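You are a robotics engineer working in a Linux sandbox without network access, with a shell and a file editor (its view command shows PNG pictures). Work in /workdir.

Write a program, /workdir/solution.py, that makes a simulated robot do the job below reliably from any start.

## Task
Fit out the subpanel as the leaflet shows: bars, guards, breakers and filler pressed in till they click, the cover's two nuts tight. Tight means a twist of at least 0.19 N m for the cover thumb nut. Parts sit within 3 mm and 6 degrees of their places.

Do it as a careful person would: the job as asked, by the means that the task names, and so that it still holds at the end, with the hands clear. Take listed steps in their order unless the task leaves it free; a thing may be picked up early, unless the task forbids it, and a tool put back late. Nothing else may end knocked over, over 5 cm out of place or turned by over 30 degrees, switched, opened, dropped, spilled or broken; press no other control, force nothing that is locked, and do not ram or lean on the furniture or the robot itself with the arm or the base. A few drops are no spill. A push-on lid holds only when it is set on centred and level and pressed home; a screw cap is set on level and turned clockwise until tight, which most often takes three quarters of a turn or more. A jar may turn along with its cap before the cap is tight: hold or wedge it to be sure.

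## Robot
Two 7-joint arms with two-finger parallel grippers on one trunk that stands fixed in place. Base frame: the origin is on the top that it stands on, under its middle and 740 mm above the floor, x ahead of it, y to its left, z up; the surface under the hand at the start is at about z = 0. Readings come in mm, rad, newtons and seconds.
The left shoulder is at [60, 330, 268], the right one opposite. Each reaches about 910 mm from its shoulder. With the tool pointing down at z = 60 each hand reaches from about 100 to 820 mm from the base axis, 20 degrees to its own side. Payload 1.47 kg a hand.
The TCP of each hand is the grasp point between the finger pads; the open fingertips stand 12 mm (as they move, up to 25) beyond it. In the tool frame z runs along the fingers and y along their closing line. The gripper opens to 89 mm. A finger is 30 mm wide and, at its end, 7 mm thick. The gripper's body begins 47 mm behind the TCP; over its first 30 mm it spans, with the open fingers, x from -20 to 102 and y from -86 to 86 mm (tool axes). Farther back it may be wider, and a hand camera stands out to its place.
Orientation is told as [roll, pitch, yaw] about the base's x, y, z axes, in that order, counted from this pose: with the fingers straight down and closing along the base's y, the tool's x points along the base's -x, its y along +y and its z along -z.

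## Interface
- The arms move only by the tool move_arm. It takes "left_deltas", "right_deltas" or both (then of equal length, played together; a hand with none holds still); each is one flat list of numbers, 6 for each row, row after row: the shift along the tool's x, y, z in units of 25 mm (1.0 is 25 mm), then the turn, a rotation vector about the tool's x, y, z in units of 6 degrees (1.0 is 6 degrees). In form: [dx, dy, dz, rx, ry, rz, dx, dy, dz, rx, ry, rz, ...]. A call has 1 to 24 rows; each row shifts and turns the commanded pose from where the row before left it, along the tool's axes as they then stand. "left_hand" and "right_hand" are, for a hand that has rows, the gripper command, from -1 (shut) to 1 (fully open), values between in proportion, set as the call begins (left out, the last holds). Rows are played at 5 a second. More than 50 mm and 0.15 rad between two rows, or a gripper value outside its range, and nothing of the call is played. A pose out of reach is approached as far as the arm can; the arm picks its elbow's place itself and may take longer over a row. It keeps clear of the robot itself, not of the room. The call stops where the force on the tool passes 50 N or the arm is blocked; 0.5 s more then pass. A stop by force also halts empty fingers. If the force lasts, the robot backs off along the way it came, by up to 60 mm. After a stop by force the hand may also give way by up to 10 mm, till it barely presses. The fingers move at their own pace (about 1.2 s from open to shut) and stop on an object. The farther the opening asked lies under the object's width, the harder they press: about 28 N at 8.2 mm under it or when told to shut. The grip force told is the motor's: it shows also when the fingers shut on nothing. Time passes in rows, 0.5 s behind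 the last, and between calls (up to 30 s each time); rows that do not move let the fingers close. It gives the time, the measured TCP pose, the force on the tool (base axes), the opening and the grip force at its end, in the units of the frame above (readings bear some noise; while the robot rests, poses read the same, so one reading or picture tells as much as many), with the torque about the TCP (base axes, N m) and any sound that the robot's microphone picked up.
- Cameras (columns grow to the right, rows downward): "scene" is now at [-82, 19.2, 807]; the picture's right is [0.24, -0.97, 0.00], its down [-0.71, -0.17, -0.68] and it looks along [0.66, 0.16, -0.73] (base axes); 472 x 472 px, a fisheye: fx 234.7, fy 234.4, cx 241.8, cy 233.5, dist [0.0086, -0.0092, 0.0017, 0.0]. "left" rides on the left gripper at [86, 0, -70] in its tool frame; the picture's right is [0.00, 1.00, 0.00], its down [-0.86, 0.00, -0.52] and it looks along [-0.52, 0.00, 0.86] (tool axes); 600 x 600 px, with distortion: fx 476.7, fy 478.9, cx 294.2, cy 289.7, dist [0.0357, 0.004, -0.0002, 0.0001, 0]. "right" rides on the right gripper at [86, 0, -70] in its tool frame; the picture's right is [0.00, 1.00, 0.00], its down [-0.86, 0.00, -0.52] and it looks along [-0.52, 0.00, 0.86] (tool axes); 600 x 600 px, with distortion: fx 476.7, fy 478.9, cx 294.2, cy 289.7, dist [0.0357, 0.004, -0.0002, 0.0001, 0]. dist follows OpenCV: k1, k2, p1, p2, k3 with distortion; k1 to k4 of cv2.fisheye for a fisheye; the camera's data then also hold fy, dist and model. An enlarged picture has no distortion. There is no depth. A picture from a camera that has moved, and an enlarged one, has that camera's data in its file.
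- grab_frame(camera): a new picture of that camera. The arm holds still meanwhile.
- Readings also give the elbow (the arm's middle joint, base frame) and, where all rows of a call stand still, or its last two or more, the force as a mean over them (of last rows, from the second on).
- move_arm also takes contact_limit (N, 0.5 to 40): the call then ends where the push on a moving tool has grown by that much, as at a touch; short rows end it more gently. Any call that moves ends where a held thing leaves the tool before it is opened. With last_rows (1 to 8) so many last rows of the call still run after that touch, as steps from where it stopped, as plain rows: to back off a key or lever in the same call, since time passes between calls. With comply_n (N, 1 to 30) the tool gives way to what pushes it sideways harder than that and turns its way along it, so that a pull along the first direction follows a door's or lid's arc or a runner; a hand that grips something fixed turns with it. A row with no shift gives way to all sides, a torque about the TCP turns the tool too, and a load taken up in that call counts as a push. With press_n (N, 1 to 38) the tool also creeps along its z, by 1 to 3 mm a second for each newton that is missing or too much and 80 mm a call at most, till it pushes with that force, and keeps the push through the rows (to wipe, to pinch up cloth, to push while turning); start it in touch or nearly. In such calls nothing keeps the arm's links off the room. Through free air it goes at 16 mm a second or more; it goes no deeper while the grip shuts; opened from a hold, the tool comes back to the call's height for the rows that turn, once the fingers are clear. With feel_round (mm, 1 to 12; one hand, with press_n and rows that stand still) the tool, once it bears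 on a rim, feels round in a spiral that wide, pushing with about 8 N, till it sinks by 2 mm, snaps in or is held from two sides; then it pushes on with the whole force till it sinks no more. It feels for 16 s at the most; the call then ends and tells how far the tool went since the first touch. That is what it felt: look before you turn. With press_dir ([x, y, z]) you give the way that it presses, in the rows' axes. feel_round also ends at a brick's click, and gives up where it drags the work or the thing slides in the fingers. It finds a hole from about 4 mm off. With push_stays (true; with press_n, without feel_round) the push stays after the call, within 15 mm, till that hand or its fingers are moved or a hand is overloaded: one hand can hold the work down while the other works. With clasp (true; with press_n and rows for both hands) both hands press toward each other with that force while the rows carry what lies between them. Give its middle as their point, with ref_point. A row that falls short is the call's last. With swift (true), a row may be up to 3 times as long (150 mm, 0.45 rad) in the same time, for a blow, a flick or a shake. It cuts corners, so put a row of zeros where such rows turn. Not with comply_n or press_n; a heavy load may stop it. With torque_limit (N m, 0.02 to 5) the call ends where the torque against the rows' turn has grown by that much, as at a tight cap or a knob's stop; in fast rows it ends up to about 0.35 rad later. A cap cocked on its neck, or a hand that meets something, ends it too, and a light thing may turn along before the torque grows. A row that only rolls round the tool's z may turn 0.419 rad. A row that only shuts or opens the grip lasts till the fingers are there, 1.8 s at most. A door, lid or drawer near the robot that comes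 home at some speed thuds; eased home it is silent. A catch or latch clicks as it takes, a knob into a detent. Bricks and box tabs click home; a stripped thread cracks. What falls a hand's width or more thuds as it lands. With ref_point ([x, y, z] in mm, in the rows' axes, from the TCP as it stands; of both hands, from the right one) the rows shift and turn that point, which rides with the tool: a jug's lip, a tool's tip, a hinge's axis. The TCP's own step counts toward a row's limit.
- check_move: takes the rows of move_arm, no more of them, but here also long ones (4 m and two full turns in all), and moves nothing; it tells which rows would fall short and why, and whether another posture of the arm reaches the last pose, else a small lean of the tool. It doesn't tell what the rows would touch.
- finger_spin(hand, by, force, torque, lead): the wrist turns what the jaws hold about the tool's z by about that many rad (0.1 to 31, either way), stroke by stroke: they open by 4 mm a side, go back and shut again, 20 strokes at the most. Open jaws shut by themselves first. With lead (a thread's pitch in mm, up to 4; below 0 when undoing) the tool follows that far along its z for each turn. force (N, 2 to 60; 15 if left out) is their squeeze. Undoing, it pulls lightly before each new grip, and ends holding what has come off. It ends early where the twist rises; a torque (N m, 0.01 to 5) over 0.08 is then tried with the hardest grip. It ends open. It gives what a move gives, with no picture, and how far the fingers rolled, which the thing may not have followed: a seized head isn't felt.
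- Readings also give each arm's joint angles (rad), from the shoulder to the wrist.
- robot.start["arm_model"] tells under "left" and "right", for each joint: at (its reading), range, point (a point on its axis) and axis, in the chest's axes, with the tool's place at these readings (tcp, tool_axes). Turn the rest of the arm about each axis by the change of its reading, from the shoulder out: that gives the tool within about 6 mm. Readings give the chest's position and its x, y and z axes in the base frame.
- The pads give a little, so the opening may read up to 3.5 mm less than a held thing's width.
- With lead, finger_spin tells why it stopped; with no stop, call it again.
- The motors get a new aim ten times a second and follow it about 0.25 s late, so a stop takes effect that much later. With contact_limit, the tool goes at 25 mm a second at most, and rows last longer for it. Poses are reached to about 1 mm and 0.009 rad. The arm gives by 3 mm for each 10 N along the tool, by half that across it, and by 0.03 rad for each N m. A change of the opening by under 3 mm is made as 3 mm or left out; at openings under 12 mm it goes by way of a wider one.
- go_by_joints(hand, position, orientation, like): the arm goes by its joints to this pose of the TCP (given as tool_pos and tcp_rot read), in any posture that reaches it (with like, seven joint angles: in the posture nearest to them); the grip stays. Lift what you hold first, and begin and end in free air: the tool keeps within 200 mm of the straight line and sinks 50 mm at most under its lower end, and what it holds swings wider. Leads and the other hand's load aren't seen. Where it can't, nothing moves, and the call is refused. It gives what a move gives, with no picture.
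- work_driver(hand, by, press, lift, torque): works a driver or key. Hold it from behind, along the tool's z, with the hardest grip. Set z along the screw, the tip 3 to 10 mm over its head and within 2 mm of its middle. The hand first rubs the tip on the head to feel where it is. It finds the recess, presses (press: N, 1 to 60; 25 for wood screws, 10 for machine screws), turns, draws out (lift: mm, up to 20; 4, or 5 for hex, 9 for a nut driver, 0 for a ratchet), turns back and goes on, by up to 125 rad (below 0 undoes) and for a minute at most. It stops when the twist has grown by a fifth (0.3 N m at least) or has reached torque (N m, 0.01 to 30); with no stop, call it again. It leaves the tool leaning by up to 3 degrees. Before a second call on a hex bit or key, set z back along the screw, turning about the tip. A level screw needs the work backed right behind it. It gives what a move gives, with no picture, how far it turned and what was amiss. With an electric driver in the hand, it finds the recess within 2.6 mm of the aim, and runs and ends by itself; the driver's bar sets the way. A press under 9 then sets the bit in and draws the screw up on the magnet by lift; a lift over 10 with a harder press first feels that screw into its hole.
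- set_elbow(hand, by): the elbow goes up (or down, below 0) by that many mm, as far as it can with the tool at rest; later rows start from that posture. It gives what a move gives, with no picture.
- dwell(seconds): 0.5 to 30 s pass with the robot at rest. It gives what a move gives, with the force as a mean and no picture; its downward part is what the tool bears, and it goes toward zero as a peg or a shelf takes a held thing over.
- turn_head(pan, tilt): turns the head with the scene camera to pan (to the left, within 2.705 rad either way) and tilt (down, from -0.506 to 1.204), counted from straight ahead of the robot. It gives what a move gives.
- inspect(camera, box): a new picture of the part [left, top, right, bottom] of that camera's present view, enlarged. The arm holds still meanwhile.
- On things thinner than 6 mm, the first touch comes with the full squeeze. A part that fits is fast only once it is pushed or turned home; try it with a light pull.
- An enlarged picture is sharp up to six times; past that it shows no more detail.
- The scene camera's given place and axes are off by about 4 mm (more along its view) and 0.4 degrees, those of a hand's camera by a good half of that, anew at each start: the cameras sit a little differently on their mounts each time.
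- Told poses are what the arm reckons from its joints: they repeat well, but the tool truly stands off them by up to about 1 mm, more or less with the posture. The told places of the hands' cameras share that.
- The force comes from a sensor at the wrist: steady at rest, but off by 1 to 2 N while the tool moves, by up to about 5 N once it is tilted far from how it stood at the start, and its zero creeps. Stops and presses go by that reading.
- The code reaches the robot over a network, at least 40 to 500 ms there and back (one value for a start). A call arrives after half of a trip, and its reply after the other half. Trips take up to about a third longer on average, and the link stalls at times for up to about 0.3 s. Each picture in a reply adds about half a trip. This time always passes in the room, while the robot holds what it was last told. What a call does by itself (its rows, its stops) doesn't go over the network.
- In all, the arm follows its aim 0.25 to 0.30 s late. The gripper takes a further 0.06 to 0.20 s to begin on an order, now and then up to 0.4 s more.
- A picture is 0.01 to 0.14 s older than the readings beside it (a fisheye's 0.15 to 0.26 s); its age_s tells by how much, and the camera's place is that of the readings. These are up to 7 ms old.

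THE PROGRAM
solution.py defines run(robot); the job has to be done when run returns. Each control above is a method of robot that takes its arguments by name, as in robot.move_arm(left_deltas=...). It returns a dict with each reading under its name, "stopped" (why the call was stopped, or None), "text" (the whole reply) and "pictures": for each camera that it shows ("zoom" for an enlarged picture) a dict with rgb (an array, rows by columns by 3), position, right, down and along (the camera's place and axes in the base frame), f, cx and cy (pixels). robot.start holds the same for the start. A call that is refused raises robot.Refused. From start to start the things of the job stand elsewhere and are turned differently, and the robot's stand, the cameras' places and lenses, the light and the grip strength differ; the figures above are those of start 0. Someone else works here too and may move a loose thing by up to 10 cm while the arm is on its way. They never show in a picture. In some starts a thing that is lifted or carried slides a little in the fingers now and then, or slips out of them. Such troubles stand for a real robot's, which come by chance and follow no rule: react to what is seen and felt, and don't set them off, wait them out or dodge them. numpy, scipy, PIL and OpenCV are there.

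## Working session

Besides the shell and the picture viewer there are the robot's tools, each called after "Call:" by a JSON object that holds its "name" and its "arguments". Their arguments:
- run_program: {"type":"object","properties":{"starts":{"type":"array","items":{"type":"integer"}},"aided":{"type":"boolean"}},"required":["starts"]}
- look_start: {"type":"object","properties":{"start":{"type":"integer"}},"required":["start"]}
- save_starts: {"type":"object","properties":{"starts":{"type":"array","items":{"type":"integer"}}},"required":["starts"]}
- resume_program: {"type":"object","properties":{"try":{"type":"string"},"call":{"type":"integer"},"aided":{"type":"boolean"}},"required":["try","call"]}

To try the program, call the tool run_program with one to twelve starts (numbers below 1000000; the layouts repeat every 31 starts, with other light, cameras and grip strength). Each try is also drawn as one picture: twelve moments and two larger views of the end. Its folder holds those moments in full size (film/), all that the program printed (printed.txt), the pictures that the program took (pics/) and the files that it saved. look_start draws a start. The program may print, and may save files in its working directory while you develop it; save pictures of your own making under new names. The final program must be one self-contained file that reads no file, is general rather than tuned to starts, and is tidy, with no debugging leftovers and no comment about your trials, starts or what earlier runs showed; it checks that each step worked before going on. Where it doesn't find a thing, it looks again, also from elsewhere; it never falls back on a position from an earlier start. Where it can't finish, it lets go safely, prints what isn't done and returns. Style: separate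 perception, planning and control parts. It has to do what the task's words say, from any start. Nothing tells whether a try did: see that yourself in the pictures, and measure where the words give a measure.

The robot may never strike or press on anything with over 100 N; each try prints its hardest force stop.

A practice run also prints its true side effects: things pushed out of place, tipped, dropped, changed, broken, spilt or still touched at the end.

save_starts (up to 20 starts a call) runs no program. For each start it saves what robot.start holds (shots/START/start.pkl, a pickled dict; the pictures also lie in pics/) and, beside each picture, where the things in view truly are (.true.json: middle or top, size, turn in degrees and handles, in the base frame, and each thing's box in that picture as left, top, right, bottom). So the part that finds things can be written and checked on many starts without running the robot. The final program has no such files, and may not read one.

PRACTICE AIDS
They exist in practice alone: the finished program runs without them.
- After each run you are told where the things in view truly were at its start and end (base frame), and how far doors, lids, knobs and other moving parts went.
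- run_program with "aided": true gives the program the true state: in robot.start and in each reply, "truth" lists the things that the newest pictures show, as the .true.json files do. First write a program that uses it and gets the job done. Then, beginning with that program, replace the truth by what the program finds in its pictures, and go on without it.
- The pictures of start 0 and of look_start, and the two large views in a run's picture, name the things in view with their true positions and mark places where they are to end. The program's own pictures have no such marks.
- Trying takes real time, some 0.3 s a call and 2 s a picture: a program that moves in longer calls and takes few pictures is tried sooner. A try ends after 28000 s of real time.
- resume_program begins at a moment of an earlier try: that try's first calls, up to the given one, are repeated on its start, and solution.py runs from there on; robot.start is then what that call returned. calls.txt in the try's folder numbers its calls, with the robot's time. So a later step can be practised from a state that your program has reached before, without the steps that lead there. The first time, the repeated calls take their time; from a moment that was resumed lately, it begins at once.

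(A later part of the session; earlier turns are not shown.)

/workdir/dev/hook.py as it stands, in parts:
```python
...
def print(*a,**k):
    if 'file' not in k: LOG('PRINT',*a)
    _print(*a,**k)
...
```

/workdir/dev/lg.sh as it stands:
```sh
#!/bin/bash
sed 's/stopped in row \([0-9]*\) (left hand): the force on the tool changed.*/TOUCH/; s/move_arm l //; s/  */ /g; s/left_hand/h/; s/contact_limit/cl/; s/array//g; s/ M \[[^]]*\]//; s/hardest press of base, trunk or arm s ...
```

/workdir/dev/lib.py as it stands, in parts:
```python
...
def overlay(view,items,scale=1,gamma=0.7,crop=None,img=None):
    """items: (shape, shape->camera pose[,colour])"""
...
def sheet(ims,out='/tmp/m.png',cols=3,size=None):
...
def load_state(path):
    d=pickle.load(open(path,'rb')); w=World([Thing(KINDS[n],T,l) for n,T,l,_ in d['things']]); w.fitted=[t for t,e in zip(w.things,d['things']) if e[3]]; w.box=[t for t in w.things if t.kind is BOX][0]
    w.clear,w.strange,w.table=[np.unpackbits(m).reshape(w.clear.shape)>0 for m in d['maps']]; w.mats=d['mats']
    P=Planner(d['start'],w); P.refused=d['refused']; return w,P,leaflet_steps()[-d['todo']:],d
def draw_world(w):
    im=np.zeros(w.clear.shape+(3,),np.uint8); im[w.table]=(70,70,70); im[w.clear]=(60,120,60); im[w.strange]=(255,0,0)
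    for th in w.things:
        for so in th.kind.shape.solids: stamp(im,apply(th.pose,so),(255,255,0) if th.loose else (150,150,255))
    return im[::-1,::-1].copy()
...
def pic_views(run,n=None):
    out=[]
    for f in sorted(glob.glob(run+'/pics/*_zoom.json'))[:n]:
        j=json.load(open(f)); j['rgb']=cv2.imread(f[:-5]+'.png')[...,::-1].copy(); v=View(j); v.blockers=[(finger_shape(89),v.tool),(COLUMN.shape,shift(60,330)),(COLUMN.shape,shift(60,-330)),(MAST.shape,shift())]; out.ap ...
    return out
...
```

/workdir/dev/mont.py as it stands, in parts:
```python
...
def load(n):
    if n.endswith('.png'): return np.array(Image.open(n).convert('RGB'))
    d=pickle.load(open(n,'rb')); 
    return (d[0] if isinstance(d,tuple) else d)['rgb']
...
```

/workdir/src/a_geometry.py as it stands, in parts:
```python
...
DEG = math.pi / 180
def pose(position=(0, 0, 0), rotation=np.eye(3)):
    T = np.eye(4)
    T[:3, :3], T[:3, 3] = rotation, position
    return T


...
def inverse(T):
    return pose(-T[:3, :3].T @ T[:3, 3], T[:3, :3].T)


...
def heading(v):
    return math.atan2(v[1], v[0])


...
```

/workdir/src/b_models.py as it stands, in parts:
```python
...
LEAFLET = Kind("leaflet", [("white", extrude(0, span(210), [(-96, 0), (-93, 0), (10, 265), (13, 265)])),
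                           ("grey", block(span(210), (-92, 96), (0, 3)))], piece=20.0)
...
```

View /tmp/m.png

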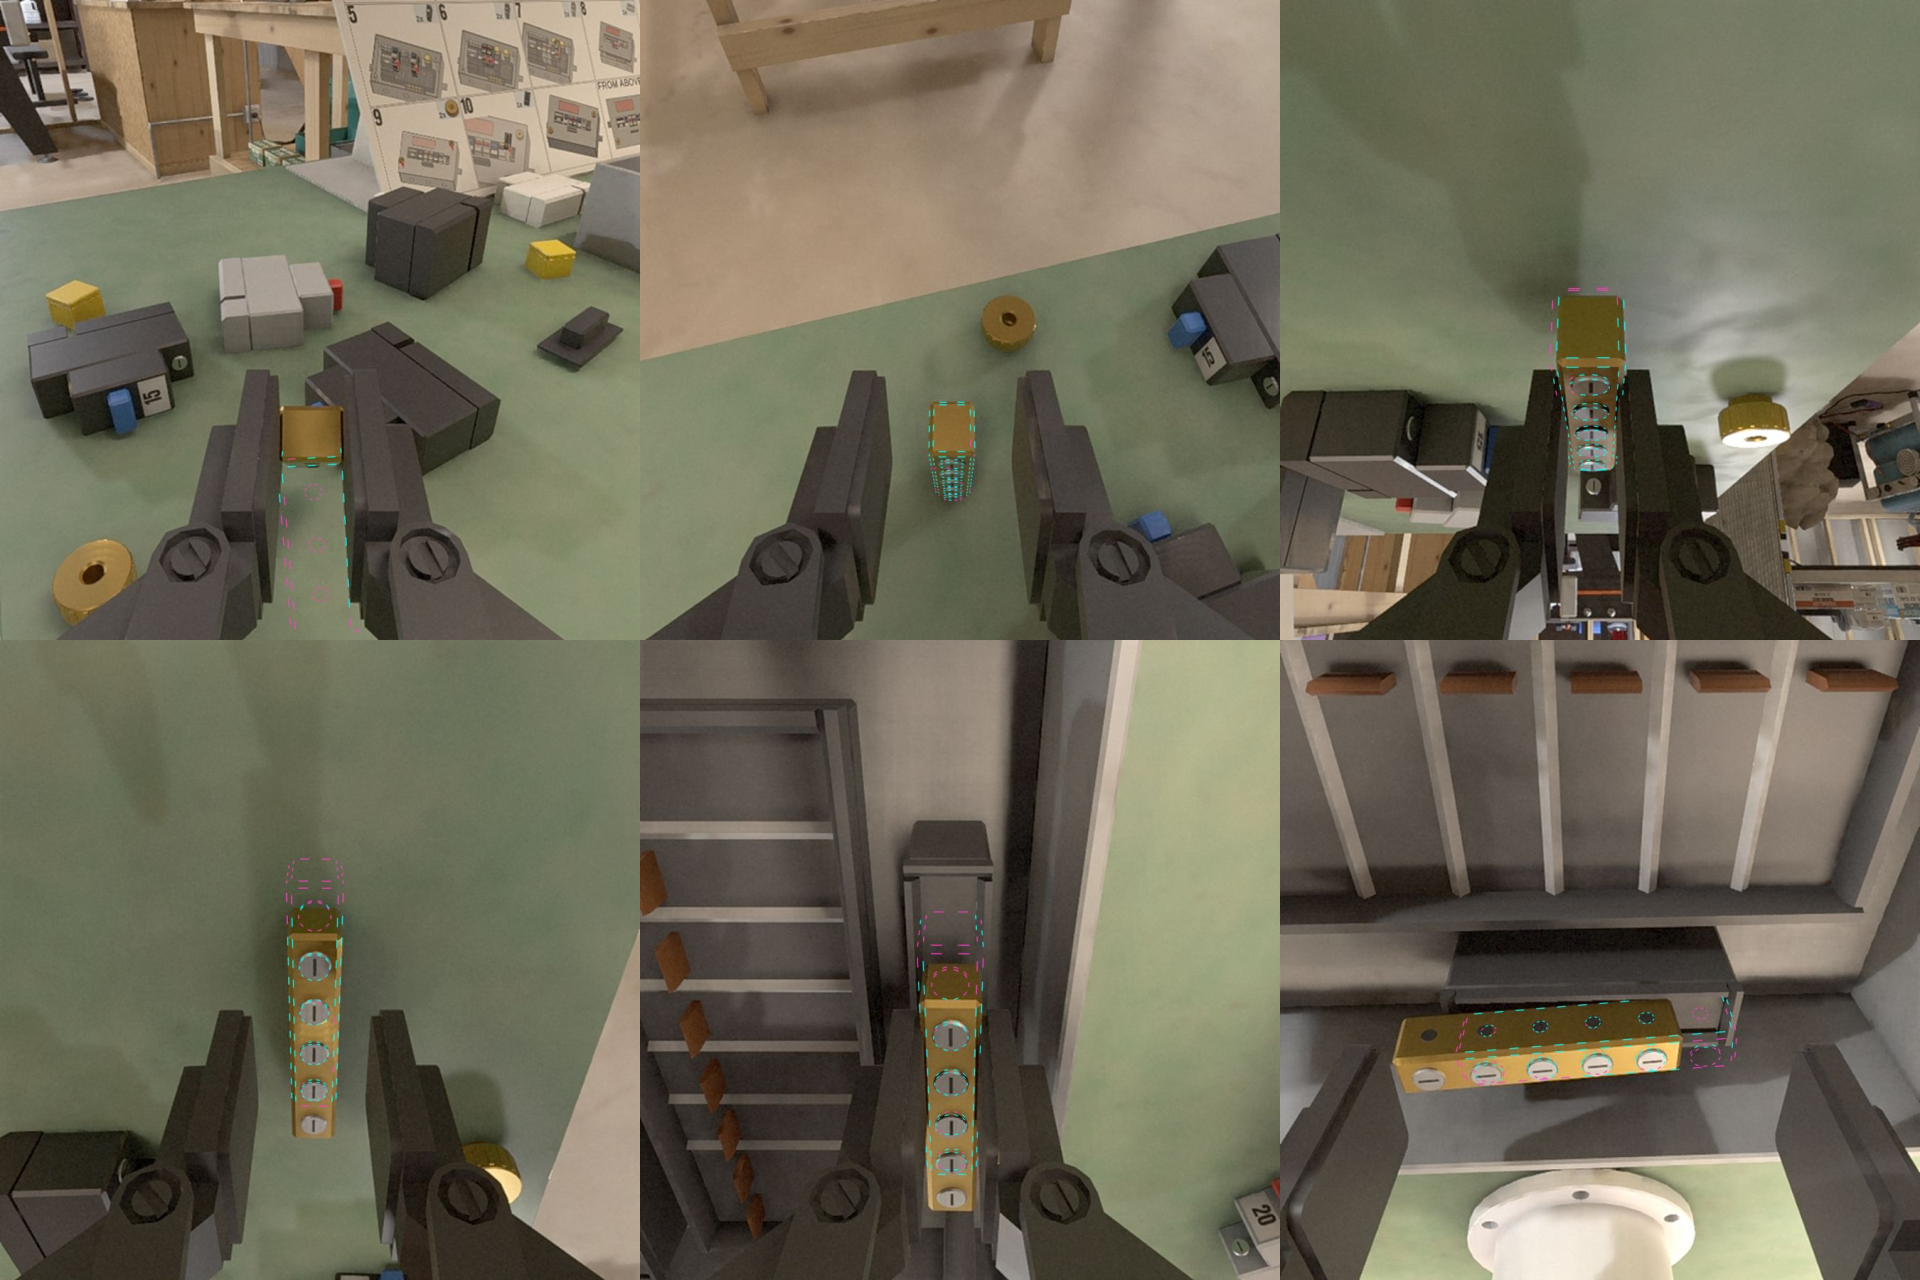

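```bash
cd /workdir; dev/lg.sh 034_start63 | sed -n '/STEP far nut/,$p' | grep -v identify | cut -c1-260 | head -120
```

```text
[647 1016s 3648] STEP far nut
[648 1016s 3651] check left hand would fall short: row 3, 4 (row 3: joint 2, 4 at its end (1 is at the shoulder); short by 19.0 mm and 0.175 rad; no clear posture reaches the last pose from here; it does with the tool turne
[651 1016s 3653] MOVE nut left from [184.52 296.28 7. ] r0 final lean 0>0 w 24/38 to [385.8 243.63 70. ]
[653 1020s 3660] {'h': -0.15} p [285.5 359.8 151.2] F [ 0.1 -0.3 -0.1] w 37.5 
[656 1023s 3670] REFUSED go_by_joints it found no way there; nothing moved {'position': ([184.52, 296.28, 158.91]), 'like': ([ 1.09, -0.73, -0.47, 2.81, 2.78, -1.04, -2.4 ])} [([ 0.75, -0.78, -0.36, 2.85, 1.88, -0.41, -2.15])]
[658 1024s 3673] REFUSED go_by_joints it found no way there; nothing moved {'position': ([184.52, 296.28, 158.91]), 'like': ([ 1.09, -0.73, -0.47, 2.81, 2.78, -1.04, -2.4 ])} [([ 0.95, -0.76, -0.43, 2.83, 2.31, -0.73, -2.24])]
[660 1026s 3676] REFUSED go_by_joints it found no way there; nothing moved {'position': ([184.52, 296.28, 158.91]), 'like': ([ 1.09, -0.73, -0.47, 2.81, 2.78, -1.04, -2.4 ])} [([ 1.06, -0.76, -0.46, 2.83, 2.52, -0.9 , -2.28])]
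[662 1027s 3679] REFUSED go_by_joints it found no way there; nothing moved {'position': ([184.52, 296.28, 158.91]), 'like': ([ 1.09, -0.73, -0.47, 2.81, 2.78, -1.04, -2.4 ])} [([ 1.11, -0.76, -0.48, 2.82, 2.63, -0.98, -2.3 ])]
[664 1028s 3682] REFUSED go_by_joints it found no way there; nothing moved {'position': ([184.52, 296.28, 158.91]), 'like': ([ 1.09, -0.73, -0.47, 2.81, 2.78, -1.04, -2.4 ])} [([ 1.14, -0.76, -0.5 , 2.82, 2.69, -1.02, -2.32])]
[664 1028s 3682] PRINT far nut: the robot refused a move: it found no way there; nothing moved
[664 1028s 3682] STEP far nut
[666 1028s 3685] MOVE nut left from [184.52 296.28 7. ] r0 final lean 0>0 w 24/38 to [385.8 243.63 70. ]
[669 1033s 3697] {'cl': 8} p [184.4 296.4 49.3] F [ 0. -0.3 0. ] w 37.5 
[670 1033s 3698] pregrasp nut [-1.38 0.38 -0.15 0. -0.01 -0. ] sup 0.68 seen 17
[672 1036s 3704] {'cl': 8} p [183.5 296.7 29.2] F [-0.1 -0.3 0. ] w 37.5 
[673 1037s 3708] {'h': -0.73} p [183.5 296.8 29.2] F [-0.2 -0.2 0. ] w 23.5 
[674 1040s 3718] {} p [183.3 297. 122.9] F [ 0. -0.3 -0.7] w 23.5 {'left hand out of reach, approached as far as the arm can': "row 5 (row 5: the arm would meet the robot's body; short by 15.0 mm and 0.0 rad)"} 
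[674 1040s 3718] MISS [ 0.17 0.34 -35.86] F [ 0. -0.3 -0.7] clock: 1039.7 | left_tool_pos: [183.3, 297.0, 122.9] | left_tcp_rot: [0.0, -0.002, 2.793] | left_ft_force: [0.0, -0.3, -0.7] | left_torque: [0.03, -0.02, 0.01] | left_width: 23.5 | left_grip_force: 27
[675 1040s 3721] REFUSED go_by_joints it found no way there; nothing moved {'position': ([444.71, 256.81, 209.14]), 'like': ([ 0.81, -0.54, -0.34, 2.79, 1.69, -0.25, -0.87])} [([ 1.14, -0.67, -0.54, 2.88, 2.72, -0.91, -2.52])]
[678 1044s 3735] REFUSED go_by_joints it found no way there; nothing moved {'position': ([460.68, 169.4 , 220.08]), 'like': ([ 0.53, -0.43, -0.17, 2.71, 0.84, 0.29, 0.48])} [([ 0.81, -0.53, -0.34, 2.77, 1.74, -0.25, -0.92])]
[679 1044s 3735] REFUSED go_by_joints it found no way there; nothing moved {'position': ([471.99, 183.39, 233.47]), 'like': ([ 0.6 , -0.45, -0.21, 2.73, 1.07, 0.15, 0.13])} [([ 0.81, -0.53, -0.34, 2.77, 1.74, -0.25, -0.92])]
[681 1045s 3740] REFUSED go_by_joints it found no way there; nothing moved {'position': ([471.99, 183.39, 233.47]), 'like': ([ 0.6 , -0.45, -0.21, 2.73, 1.07, 0.15, 0.13])} [([ 0.73, -0.5 , -0.29, 2.75, 1.63, -0.13, -0.73])]
[687 1052s 3768] {'cl': 8} p [386. 243.5 116. ] F [ 0. -0.2 -0.4] w 23.5 
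[688 1052s 3769] in hand nut [ 0.12 0.02 0.11 0.02 -0.62 0. ] sup 0.82 seen 18 [0.12 0.16 0.29]
[688 1052s 3769] box fit [ 0.81 -0.22 1.54 2.38 1. -1.9 ] sup 0.59 seen 153
[691 1056s 3784] {'cl': 4} p [386.8 242.9 108.5] F [-0.8 -0.5 0.3] w 23.5 TOUCH
[691 1056s 3784] TOUCH True [ 0.18 -0.16 10.94] False
[692 1057s 3787] {'h': -0.28} p [386.9 242.8 108.5] F [ 0. -0.3 -0.1] w 32.7 
[696 1124s 3999] finger_spin l {'by': 31, 'force': 15, 'torque': 0.26, 'lead': 1.0} p [386. 243.8 103.1] F [-0.4 -0.1 0.1] w 35.6 {'fingers rolled': 20.944, 'strokes': 7} 
[697 1185s 4227] finger_spin l {'by': 31, 'force': 15, 'torque': 0.26, 'lead': 1.0} p [386.1 243.7 99.3] F [-0.3 -0.4 0.3] w 34.3 {'fingers rolled': 15.708, 'strokes': 6} 
[698 1207s 4324] finger_spin l {'by': 31, 'force': 15, 'torque': 0.26, 'lead': 1.0} p [386. 243.6 99. ] F [-0.3 -0.3 0.2] w 34.3 {'fingers rolled': 1.117, 'strokes': 3} the twist at the wrist rose to the torque asked for
[700 1208s 4330] pregrasp nut [-0.33 0.18 -0.44 -0.01 -0. -0. ] sup 0.66 seen 21
[700 1208s 4330] located nut 0.6
[700 1208s 4330] STEP near nut
[702 1208s 4334] MOVE nut left from [333.9 615.16 7. ] r0 final lean 0>0 w 24/38 to [259.92 475.7 70. ]
[704 1212s 4341] {'h': -0.15} p [385.3 244. 130.8] F [-0.4 -0.5 0. ] w 37.5 
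[708 1221s 4365] {'cl': 8} p [334. 615.3 49. ] F [-0.6 -0.4 0. ] w 37.5 
[709 1221s 4367] pregrasp nut [ 1.73 0.79 0.38 0. -0. -0. ] sup 0.68 seen 21
[711 1223s 4373] {'cl': 8} p [335.5 616.2 29.8] F [-0.3 -0.5 0.2] w 37.5 
[712 1225s 4378] {'h': -0.73} p [335.5 616.2 29.6] F [-0.4 -0.4 0.4] w 22.7 
[716 1231s 4406] {'cl': 8} p [259.9 476. 115.5] F [-0.4 -0.3 -0.4] w 22.7 
[717 1231s 4408] in hand nut [ 0.19 -0.02 0.17 0.07 -0.18 -0. ] sup 0.81 seen 17 [0.12 0.17 0.29]
[717 1231s 4408] box fit [ 0.7 -1.31 -0.03 3.18 -0.19 3.2 ] sup 0.64 seen 170
[719 1234s 4422] {'cl': 4} p [260. 474.4 105.3] F [-0.5 0. 0.6] w 21.9 TOUCH
[719 1234s 4422] TOUCH True [-0.62 0.34 9.25] False
[720 1235s 4426] {'h': -0.28} p [260.6 473.9 105.4] F [-0.7 -0.5 0. ] w 32.4 
[722 1300s 4660] finger_spin l {'by': 31, 'force': 15, 'torque': 0.26, 'lead': 1.0} p [259.7 475.8 101.7] F [-0.7 -0.4 0.1] w 34.3 {'fingers rolled': 20.246, 'strokes': 7} 
[723 1359s 4856] finger_spin l {'by': 31, 'force': 15, 'torque': 0.26, 'lead': 1.0} p [259.9 476.1 100.3] F [-0.6 -0.5 0.2] w 34.3 {'fingers rolled': 15.533, 'strokes': 6} 
[724 1384s 4941] finger_spin l {'by': 31, 'force': 15, 'torque': 0.26, 'lead': 1.0} p [260.1 475.7 100. ] F [-0.4 -0.5 0.1] w 34.3 {'fingers rolled': 2.182, 'strokes': 3} the twist at the wrist rose to the torque asked for
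[726 1385s 4946] pregrasp nut [-0.01 0.36 2.82 -0.02 -0.01 -0. ] sup 0.62 seen 21
[726 1385s 4946] located nut 2.8
[726 1385s 4946] PRINT near nut: the part doesn't go home
[726 1385s 4946] STEP near nut
[728 1385s 4949] MOVE nut left from [259.91 476.06 79.82] r0 final lean 0>0 w 24/38 to [259.92 475.7 70. ]
[730 1389s 4956] {'h': -0.15} p [259.7 475.4 131.9] F [-0.7 -0.4 0.1] w 37.5 
[733 1395s 4972] {'cl': 8} p [260.6 476.3 121.5] F [-0.5 -0.6 0.1] w 37.5 
[734 1395s 4974] pregrasp nut [-0.15 -0.76 -0.58 -0.01 0.01 -0. ] sup 0.64 seen 21
[736 1398s 4979] {'cl': 8} p [260.2 475.3 101.2] F [-0.7 -0.6 0.2] w 37.5 
[737 1399s 4986] {'h': -0.73} p [259.8 475.8 101.2] F [-1.9 1.8 0.3] w 22.4 
[738 1401s 4995] {} p [259.3 475.3 131. ] F [-0.5 -0.6 0.1] w 11.6 stopped in row 2 : the held thing left the tool
[739 1402s 4997] {'h': -0.73} p [259.5 475.3 130.9] F [-0.5 -0.5 -0.1] w 11.6 
[739 1402s 4997] PRINT near nut: the part slipped out of the fingers
[740 1405s 5007] {'h': 1.0} p [259.5 475.4 130.9] F [-0.4 -0.2 0. ] w 88.8 
[742 1407s 5013] reviewed [259.3 475.3 131. ] [('filler', 0, ([141.2 , 390.66, 9. ]))] [('subpanel cover', [330.0, 360.0, 77.0], 0), ('neutral bar', [396.0, 420.0, 44.0], 0), ('ground bar', [264.0, 325.0, 44.0], 0), ('main breaker', [330.0, 436.0, 55.0], 0), (
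[742 1407s 5013] STEP near nut
[803 1534s 5370] MISS [-1.91 -0.56 1.34] F [-0.9 -0.7 0.4] 
[808 1541s 5393] go_by_joints l {} p [564.5 274.3 267.4] F [ 2.4 3.6 12.7] w 89.9 
[808 1541s 5393] MISS [ 1.13 -0.34 12.11] F [ 2.4 3.6 12.7] clock: 1541.0 | left_tool_pos: [564.5, 274.3, 267.4] | left_tcp_rot: [0.175, 0.014, -1.771] | left_ft_force: [2.4, 3.6, 12.7] | left_torque: [-0.22, -0.6, 0.24] | left_width: 89.9 | left_grip_force: 2
[839 1622s 5695] go_by_joints l {} p [448.2 300.5 279.8] F [-1.9 -4.5 8.4] w 89.9 
[839 1622s 5695] MISS [-1.09 -1.09 4.18] F [-1.9 -4.5 8.4] 
[841 1622s 5700] {} p [448.9 300.4 279.9] F [-3.4 -5.8 15.7] w 89.9 
[841 1622s 5700] MISS [-0.39 -1.19 4.28] F [-3.4 -5.8 15.7] 
[881 1712s 6210] PRINT TIME UP
[883 1741s 6244] PRINT Not done: near nut
[883 1741s 6244] PRINT Not done: filler
[883 1741s 6244] END {'move_arm': (397, 5.7), 'go_by_joints': (176, 8.8), 'inspect': (175, 4.0), 'check_move': (114, 1.9), 'finger_spin': (6, 173.9)} cpu 395
```

```bash
cd /workdir; dev/lg.sh 034_start66 | sed -n '/FOUND/,/STEP neutral/p' | grep -v identify | cut -c1-220 | head -60; grep -h "FORCED" runs/034_*/log.txt | wc -l; ls runs/034_*/k*_drop.pkl | wc -l
```

```text
[68 148s 592] FOUND Counter({'blue breaker': 2, 'red breaker': 2, 'nut': 2, 'guard': 2, 'cover': 1, 'ground fault breaker': 1, 'filler': 1, 'main breaker': 1, 'ground bar': 1, 'neutral bar': 1})
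[68 148s 592] STEP ground bar
[70 148s 627] MOVE ground bar left from [249.59 603.58 6.5 ] r1 rest 2 lean -0>90 w 16/24 to [282.19 900.16 36. ]
[71 162s 634] {'h': -0.46} p [ 24. 447.7 275.8] F [-0.1 0.5 0.4] w 23.6 
[74 172s 659] {'cl': 8} p [219.5 602.5 48. ] F [0.1 0.4 0.5] w 23.6 
[75 172s 661] pregrasp ground bar [-1.6 0.19 0.72 -0.01 -0.04 0.13] sup 0.79 seen 60
[75 172s 661] pregrasp ground bar [-0.29 -0.88 0.3 0. 0.01 0.05] sup 0.82 seen 60
[75 172s 661] REPLAN ground bar
[75 172s 661] STEP ground bar
[77 172s 722] MOVE ground bar left from [247.7 602.88 6.5 ] r1 rest 1 lean -0>0 w 72/80 to [255.32 656.23 6.5 ]
[79 192s 732] {'h': 0.8} p [219.5 603.2 107.7] F [0.3 0.4 0.4] w 79.6 
[82 202s 757] {'cl': 8} p [248.1 618.2 38.7] F [0.2 0.5 0.8] w 79.6 
[83 202s 759] pregrasp ground bar [ 1.21 -0.13 1.23 0.02 0. 0.04] sup 0.77 seen 99
[83 202s 759] pregrasp ground bar [-0.01 0.86 0.11 0.01 0. 0.02] sup 0.83 seen 76
[85 204s 765] {'cl': 8} p [248.9 617.6 23.3] F [0.6 0.2 0.4] w 80.0 
[86 206s 770] {'h': 0.35} p [248.9 617.6 23.5] F [0.2 0.2 1.4] w 72.0 
[90 219s 822] {'cl': 8} p [261.2 659.5 34. ] F [0.3 0.5 0.6] w 72.0 
[91 219s 824] in hand ground bar [ 0.19 -0.6 -0.14 -0.04 -0.25 -0.09] sup 0.78 seen 87 [0.16 0.12 0.22]
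[92 220s 830] {'cl': 8} p [260.4 660.3 27.8] F [0.5 0.2 0.1] w 72.0 
[93 222s 836] {'cl': 3} p [261.1 660.6 23.2] F [0.8 0.4 0.8] w 72.0 TOUCH
[93 222s 836] TOUCH True [-0.2 0.22 3.98] False
[94 223s 839] {'h': 0.8} p [261. 660.6 23.2] F [0.5 0.7 0.4] w 80.0 
[95 225s 843] STEP ground bar
[97 225s 886] MOVE ground bar left from [248. 652. 6.5] r1 rest 2 lean -15>75 w 16/30 to [560.45 156. 36. ]
[99 240s 895] {'h': -0.33} p [261.9 659.9 108.1] F [0.6 0.6 0.3] w 29.6 
[102 247s 911] {'cl': 8} p [244.7 657.7 50.5] F [0.6 0.4 0.3] w 29.6 
[103 247s 912] pregrasp ground bar [-1.37 1.6 0.6 0. 0. 0.23] sup 0.80 seen 55
[103 247s 912] pregrasp ground bar [ 0.71 0.54 0.11 0. 0.01 -0.04] sup 0.77 seen 56
[105 250s 919] {'cl': 8} p [243.6 659.3 31.9] F [0.5 0.6 0.6] w 29.6 
[106 251s 924] {'h': -0.91} p [243.6 659.4 31.6] F [0.5 0.5 0.7] w 16.0 
[112 268s 982] {'cl': 8} p [552.3 131.9 55.8] F [1.2 0.1 0.2] w 16.0 
[113 268s 984] in hand ground bar [-0.25 -0.56 -0.33 0.27 -0.04 -0.37] sup 0.82 seen 45 [0.1 0.12 0.28]
[114 270s 989] {'cl': 8} p [552.5 132.4 49.8] F [ 0.9 -0.3 0.2] w 16.0 
[115 272s 997] {'cl': 3} p [552.9 132.2 43.1] F [ 1.1 -0.4 0.7] w 16.0 TOUCH
[115 272s 997] TOUCH True [-0.04 0.69 3.29] False
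[116 273s 1001] {'h': -0.33} p [552.9 132.2 43. ] F [ 0.6 -0.2 0.7] w 30.0 
[117 274s 1004] STEP ground bar
[127 299s 1078] MISS [ 2. -0.69 0.48] F [ 1.7 -1.1 -1.5] 
[128 299s 1082] PRINT ground bar: the box can't be seen from enough sides
[128 299s 1082] STEP ground bar
[132 307s 1109] PRINT ground bar: the box can't be seen from enough sides
[132 307s 1109] STEP ground bar
[136 315s 1135] PRINT ground bar: the box can't be seen from enough sides
[136 315s 1135] STEP ground bar
[140 322s 1164] PRINT ground bar: the box can't be seen from enough sides
[144 338s 1216] {'h': 1.0} p [ 59.6 830.5 380.3] F [0.6 0.4 0. ] w 88.3 
[159 366s 1330] STEP ground bar
[163 377s 1381] MISS [ 2.34 2.61 -1.03] F [ 0.3 0.3 -0.6] 
[167 383s 1414] PRINT ground bar: the box can't be seen from enough sides
[167 383s 1414] STEP ground bar
[171 391s 1450] PRINT ground bar: the box can't be seen from enough sides
[171 391s 1450] STEP ground bar
[175 400s 1495] PRINT ground bar: the box can't be seen from enough sides
[175 400s 1495] STEP ground bar
[179 408s 1530] PRINT ground bar: the box can't be seen from enough sides
[179 408s 1530] STEP ground bar
[183 417s 1568] PRINT ground bar: the box can't be seen from enough sides
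[183 417s 1568] STEP ground bar
[187 425s 1597] PRINT ground bar: the box can't be seen from enough sides
[187 425s 1597] PRINT FAILED ground bar Setback('giving up on the ground bar')
25
124
```

```bash
cd /workdir; ls runs/034_start66/film; sed -n '115,135p' runs/034_start66/calls.txt | cut -c1-330; dev/lg.sh 034_start66 | awk -F'F \\[' 'NF>1{split($2,a,/[] ]+/); s=0; for(i=1;i<=4;i++){s+=a[i]*a[i]}; if(s>12 && $0 !~ /cl|snap/) print}' | cut -c1-200 | head -20
```

```text
00_0s.png
01_53s.png
02_96s.png
03_160s.png
04_250s.png
05_357s.png
06_495s.png
07_679s.png
08_887s.png
09_1092s.png
10_1295s.png
11_1506s.png
115 271.8 s move_arm
116 273.1 s move_arm
117 274.4 s move_arm
118 279.8 s move_arm
119 282.1 s go_by_joints
120 284.4 s go_by_joints
121 287.4 s go_by_joints
122 287.6 s check_move
123 287.7 s check_move
124 291.3 s go_by_joints
125 294.0 s go_by_joints
126 296.9 s go_by_joints
127 299.2 s go_by_joints
128 299.4 s inspect
129 304.2 s check_move
130 304.3 s check_move
131 307.1 s go_by_joints
132 307.2 s inspect
133 312.7 s check_move
134 312.9 s check_move
135 314.9 s go_by_joints
[253 541s 2032] {} p [346. 470.6 69.9] F [-0.2 -1.5 13.1] w 12.7 
[260 551s 2064] {} p [347. 469.9 77.2] F [-0.8 -1.3 12.6] w 0.0 
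[289 591s 2223] {} p [346.1 380.3 69.8] F [-2.3 -3. 14.1] w 22.0 
[296 600s 2252] {} p [347. 380.5 82.1] F [-0.6 -0.4 12.6] w 0.0 
[371 698s 2620] {} p [345.4 334.8 69.7] F [-1.3 -0.9 14.9] w 22.0 
[378 707s 2654] {} p [345.1 335.2 81.9] F [-0.4 0.4 13.8] w 0.0 
[435 792s 2966] MISS [0.17 0.05 3.78] F [-0.4 -1.6 5.3] 
[436 793s 2970] {} p [280. 486.2 89.9] F [ 0.2 -2.5 11. ] w 42.0 
[437 795s 2974] {} p [279.9 485.9 89.8] F [-1.4 -1.8 23.2] w 42.0 
[438 796s 2979] {} p [279.5 485.4 89.7] F [ 0.3 -1.1 26.9] w 42.0 
[440 798s 2987] {} p [279.9 485.6 87. ] F [ 4.8 -1.1 -4.2] w 42.0 
[530 943s 3428] {} p [280.2 372.3 91. ] F [-0.8 -0.4 13.1] w 42.0 
[531 944s 3432] {} p [279.8 372.1 90.9] F [-1.4 0.3 21.3] w 42.0 
[555 981s 3546] {} p [280.3 417.2 90.3] F [ 0.1 0.1 10.4] w 42.0 
[557 983s 3555] {} p [280. 417.7 89.2] F [-0.8 6.4 -0.4] w 42.0 
[608 1070s 3827] {} p [282.7 398.3 116.4] F [ 0.2 -0.2 11.7] w 0.0 
[655 1146s 4076] {} p [280.1 341.2 91. ] F [-0.6 0.8 10.7] w 42.0 
[657 1149s 4085] {} p [280.1 341.6 89.5] F [ 3.5 6.9 -2.4] w 42.0 
```

View /workdir/runs/034_start66/film.png

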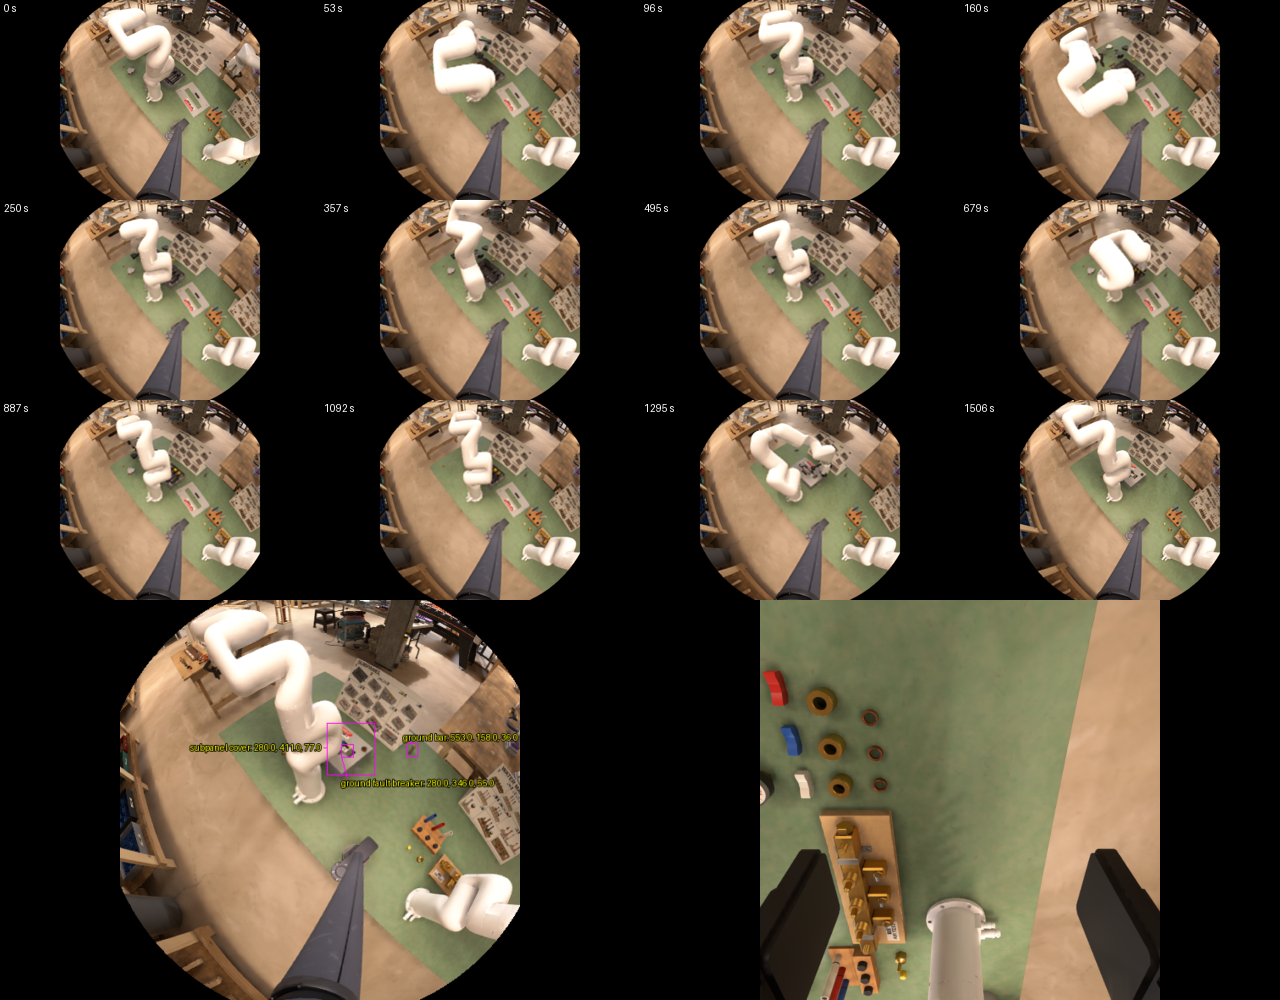

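```bash
cd /workdir; export OMP_NUM_THREADS=1 OPENBLAS_NUM_THREADS=1; ls runs/034_start66/s0*.pkl | head -20; python3 - <<'E'
import sys; sys.path.insert(0,'dev')
from lib import *
ims=[cv2.imread('runs/034_start66/film/%s.png'%n)[...,::-1] for n in ('04_250s','05_357s','06_495s')]
print(ims[0].shape)
ims=[i[150:400,250:472] for i in ims]
for f in ('s0117.pkl','s0187.pkl'):
    try:
        w,P,st,d=load_state('runs/034_start66/'+f); ims.append(draw_world(w)); print([(t.kind.name,t.pose[:3,3]) for t in w.things if not t.loose])
    except Exception as e: print(e)
w,P,st,d=load_state('runs/034_start63/end.pkl'); ims.append(draw_world(w)); print([(t.kind.name,t.pose[:3,3],heading(t.pose[:,0])) for t in w.things if t.kind is LEAFLET])
sheet(ims,size=640)
E
cat runs/034_start66/calls.txt | sed -n 117,122p; python3 -c "
import json,glob
for s in (63,66):
  for f in glob.glob('/workdir/shots/%d/pics/*scene.true.json'%s):
    for o in json.load(open(f))['things']:
        if 'leaflet' in o['name']: print(s,o)
"
```

```text
runs/034_start66/s0068.pkl
runs/034_start66/s0075.pkl
runs/034_start66/s0095.pkl
runs/034_start66/s0117.pkl
runs/034_start66/s0128.pkl
runs/034_start66/s0132.pkl
runs/034_start66/s0136.pkl
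runs/034_start66/s0159.pkl
runs/034_start66/s0167.pkl
runs/034_start66/s0171.pkl
runs/034_start66/s0175.pkl
runs/034_start66/s0179.pkl
runs/034_start66/s0183.pkl
runs/034_start66/s0187.pkl
runs/034_start66/s0210.pkl
runs/034_start66/s0233.pkl
runs/034_start66/s0263.pkl
runs/034_start66/s0299.pkl
runs/034_start66/s0320.pkl
runs/034_start66/s0381.pkl
(400, 640, 3)
[("arm's foot", array([ 60., 330.,   0.])), ("arm's foot", array([  60., -330.,    0.])), ('mast', array([0., 0., 0.])), ('box', array([279.29, 411.09,   0.  ])), ('leaflet', array([581.86, 435.78,   0.  ]))]
[("arm's foot", array([ 60., 330.,   0.])), ("arm's foot", array([  60., -330.,    0.])), ('mast', array([0., 0., 0.])), ('box', array([279.29, 411.09,   0.  ])), ('leaflet', array([581.86, 435.78,   0.  ]))]
[('leaflet', array([625.57, 373.66,   0.  ]), -1.5952410619217832)]
117 274.4 s move_arm
118 279.8 s move_arm
119 282.1 s go_by_joints
120 284.4 s go_by_joints
121 287.4 s go_by_joints
122 287.6 s check_move
```

View /tmp/m.png

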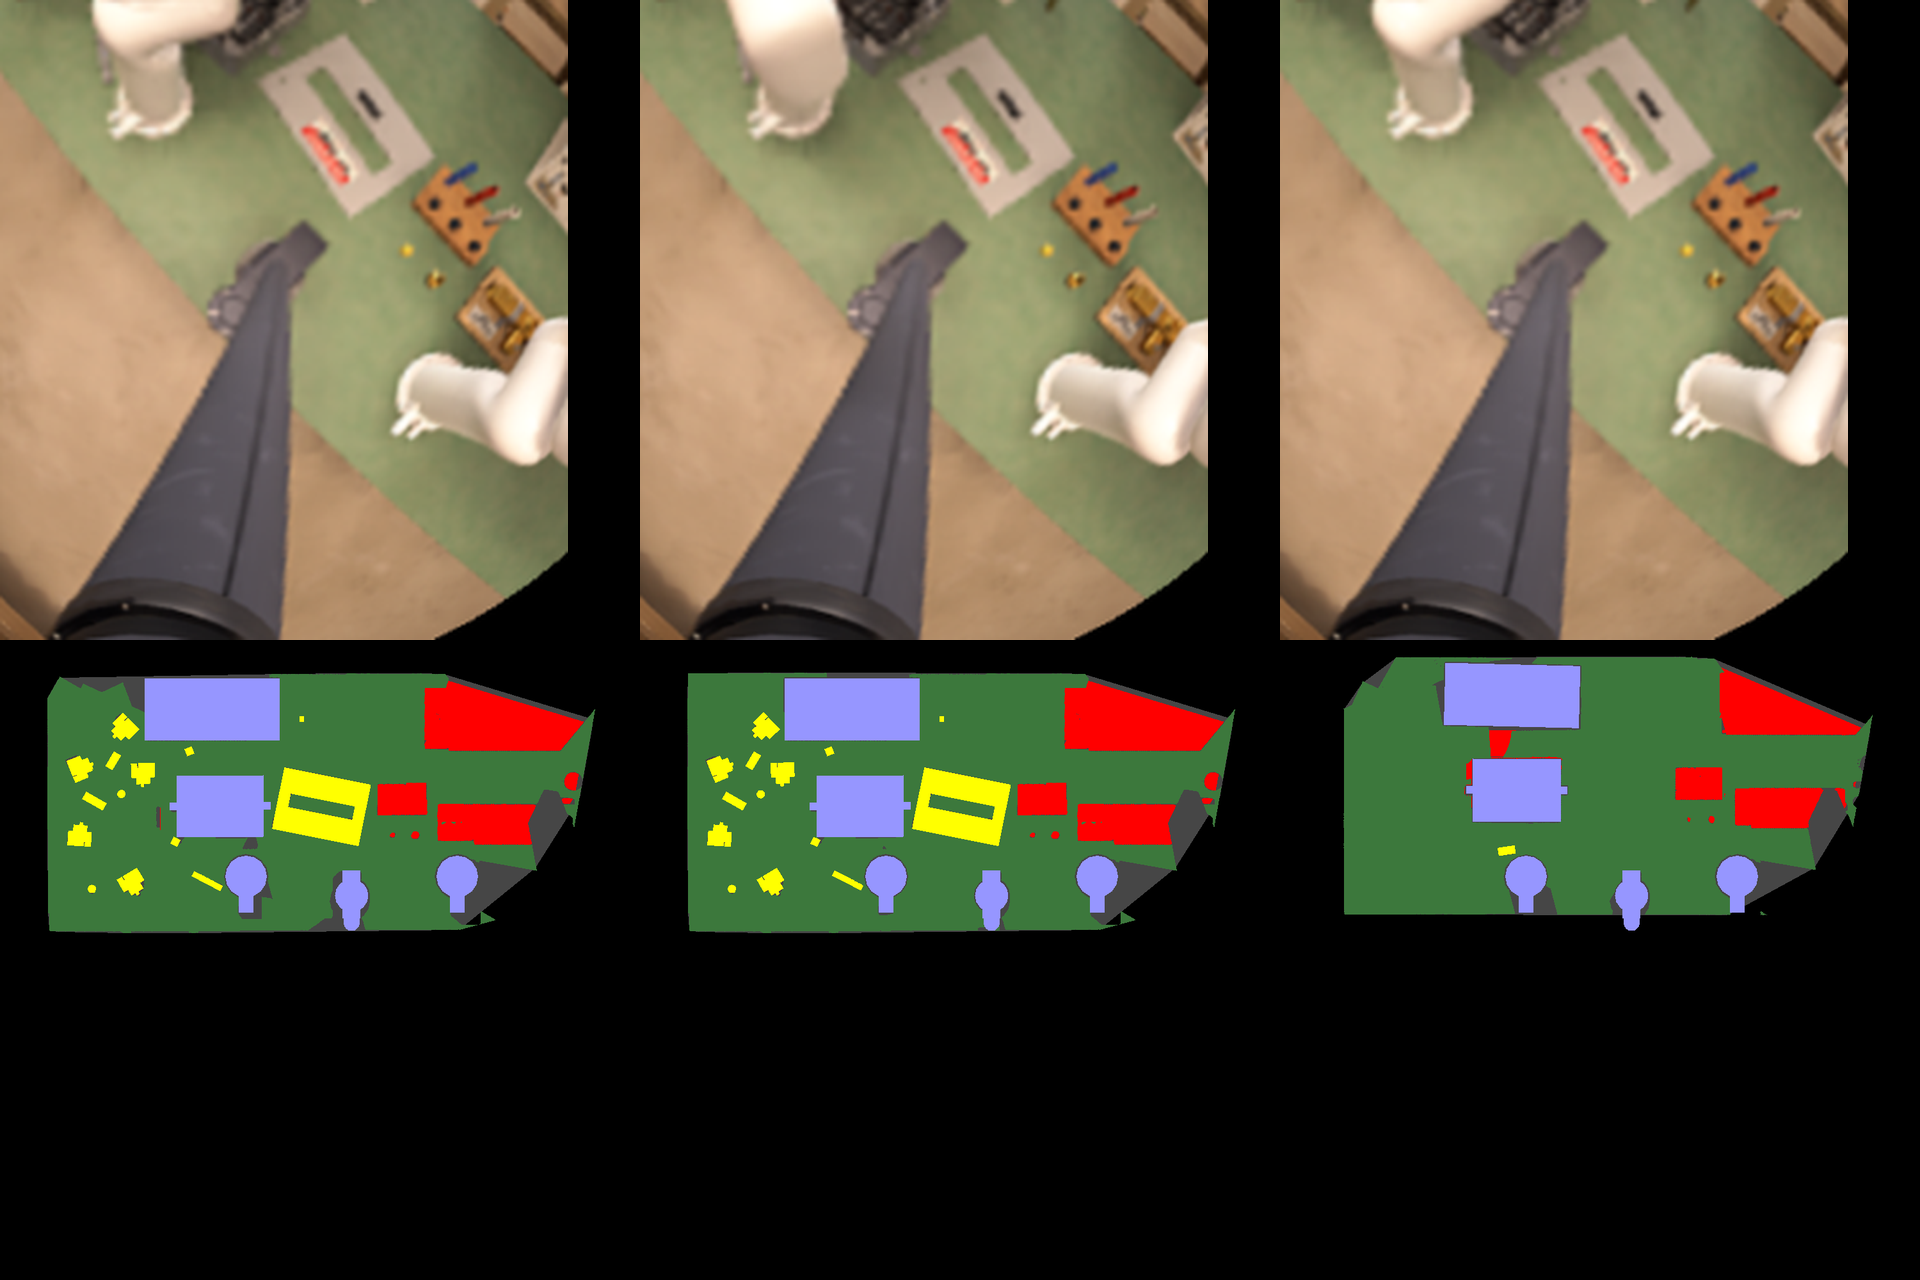

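```bash
cd /workdir; export OMP_NUM_THREADS=1 OPENBLAS_NUM_THREADS=1; sed -n 80,120p dev/lib.py; python3 - <<'E'
import sys; sys.path.insert(0,'dev')
from lib import *
ims=[]
for s in (45,46,47,48,49,50,51,56,63,66,71,72):
    run='runs/034_start%d'%s
    w,P,st,d=load_state(sorted(glob.glob(run+'/s0*.pkl'))[0])
    L=[t for t in w.things if t.kind is LEAFLET]
    tr={}
    for f in sorted(glob.glob(run+'/k*.pkl'))[:60]:
        for o in pickle.load(open(f,'rb'))['truth']:
            if 'leaflet' in o['name']: tr[o['name']]=(o['centre'],o['size'],o.get('turn'),o.get('yaw'))
    print(s,[(t.pose[:2,3],round(heading(t.pose[:,0])/DEG,1)) for t in L],tr)
    if s in (63,66):
        for v in pic_views(run,7)[0:5]:
            ims.append(overlay(v,[(LEAFLET.shape,inverse(v.pose)@L[0].pose)]))
sheet(ims,cols=5,size=400)
E
```

```text
    out={}
    for f in glob.glob(f'/workdir/shots/{i}/pics/*.true.json'):
        t=json.load(open(f))
        for o in (t['things'] if isinstance(t,dict) else t): out[o['name'],tuple(o['centre'])]=o
    return list(out.values())
45 [(array([635.44, 183.03]), -90.0)] {'subpanel leaflet': ([634.0, 180.0, 133.0], [420.0, 193.0, 265.0], None, -90.0)}
46 [(array([588.7 , 431.63]), -89.8)] {'subpanel leaflet': ([584.0, 430.0, 133.0], [420.0, 193.0, 265.0], None, -90.0)}
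47 [(array([623.89, 112.  ]), -92.3)] {'subpanel leaflet': ([618.0, 114.0, 133.0], [420.0, 193.0, 265.0], None, -92.0)}
48 [(array([ 634.75, -118.24]), -90.1)] {'subpanel leaflet': ([634.0, -120.0, 133.0], [420.0, 193.0, 265.0], None, -90.0)}
49 [(array([633.21, -22.93]), -88.5)] {'subpanel leaflet': ([631.0, -39.0, 133.0], [420.0, 193.0, 265.0], None, -90.0)}
50 [(array([620.99, -95.46]), -88.8)] {'subpanel leaflet': ([618.0, -96.0, 133.0], [420.0, 193.0, 265.0], None, -89.0)}
51 [(array([643.13, 282.52]), -90.1)] {'subpanel leaflet': ([634.0, 280.0, 133.0], [420.0, 193.0, 265.0], None, -90.0)}
56 [(array([634.82, 379.79]), -89.9)] {'subpanel leaflet': ([634.0, 380.0, 133.0], [420.0, 193.0, 265.0], None, -90.0)}
63 [(array([625.57, 373.66]), -91.4)] {'subpanel leaflet': ([622.0, 372.0, 133.0], [420.0, 193.0, 265.0], None, -91.0)}
66 [(array([581.86, 435.78]), -90.0)] {'subpanel leaflet': ([584.0, 430.0, 133.0], [420.0, 193.0, 265.0], None, -90.0)}
71 [(array([638.64, 381.12]), -90.0)] {'subpanel leaflet': ([634.0, 380.0, 133.0], [420.0, 193.0, 265.0], None, -90.0)}
72 [(array([631.69, 381.47]), -89.9)] {'subpanel leaflet': ([634.0, 380.0, 133.0], [420.0, 193.0, 265.0], None, -90.0)}
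```

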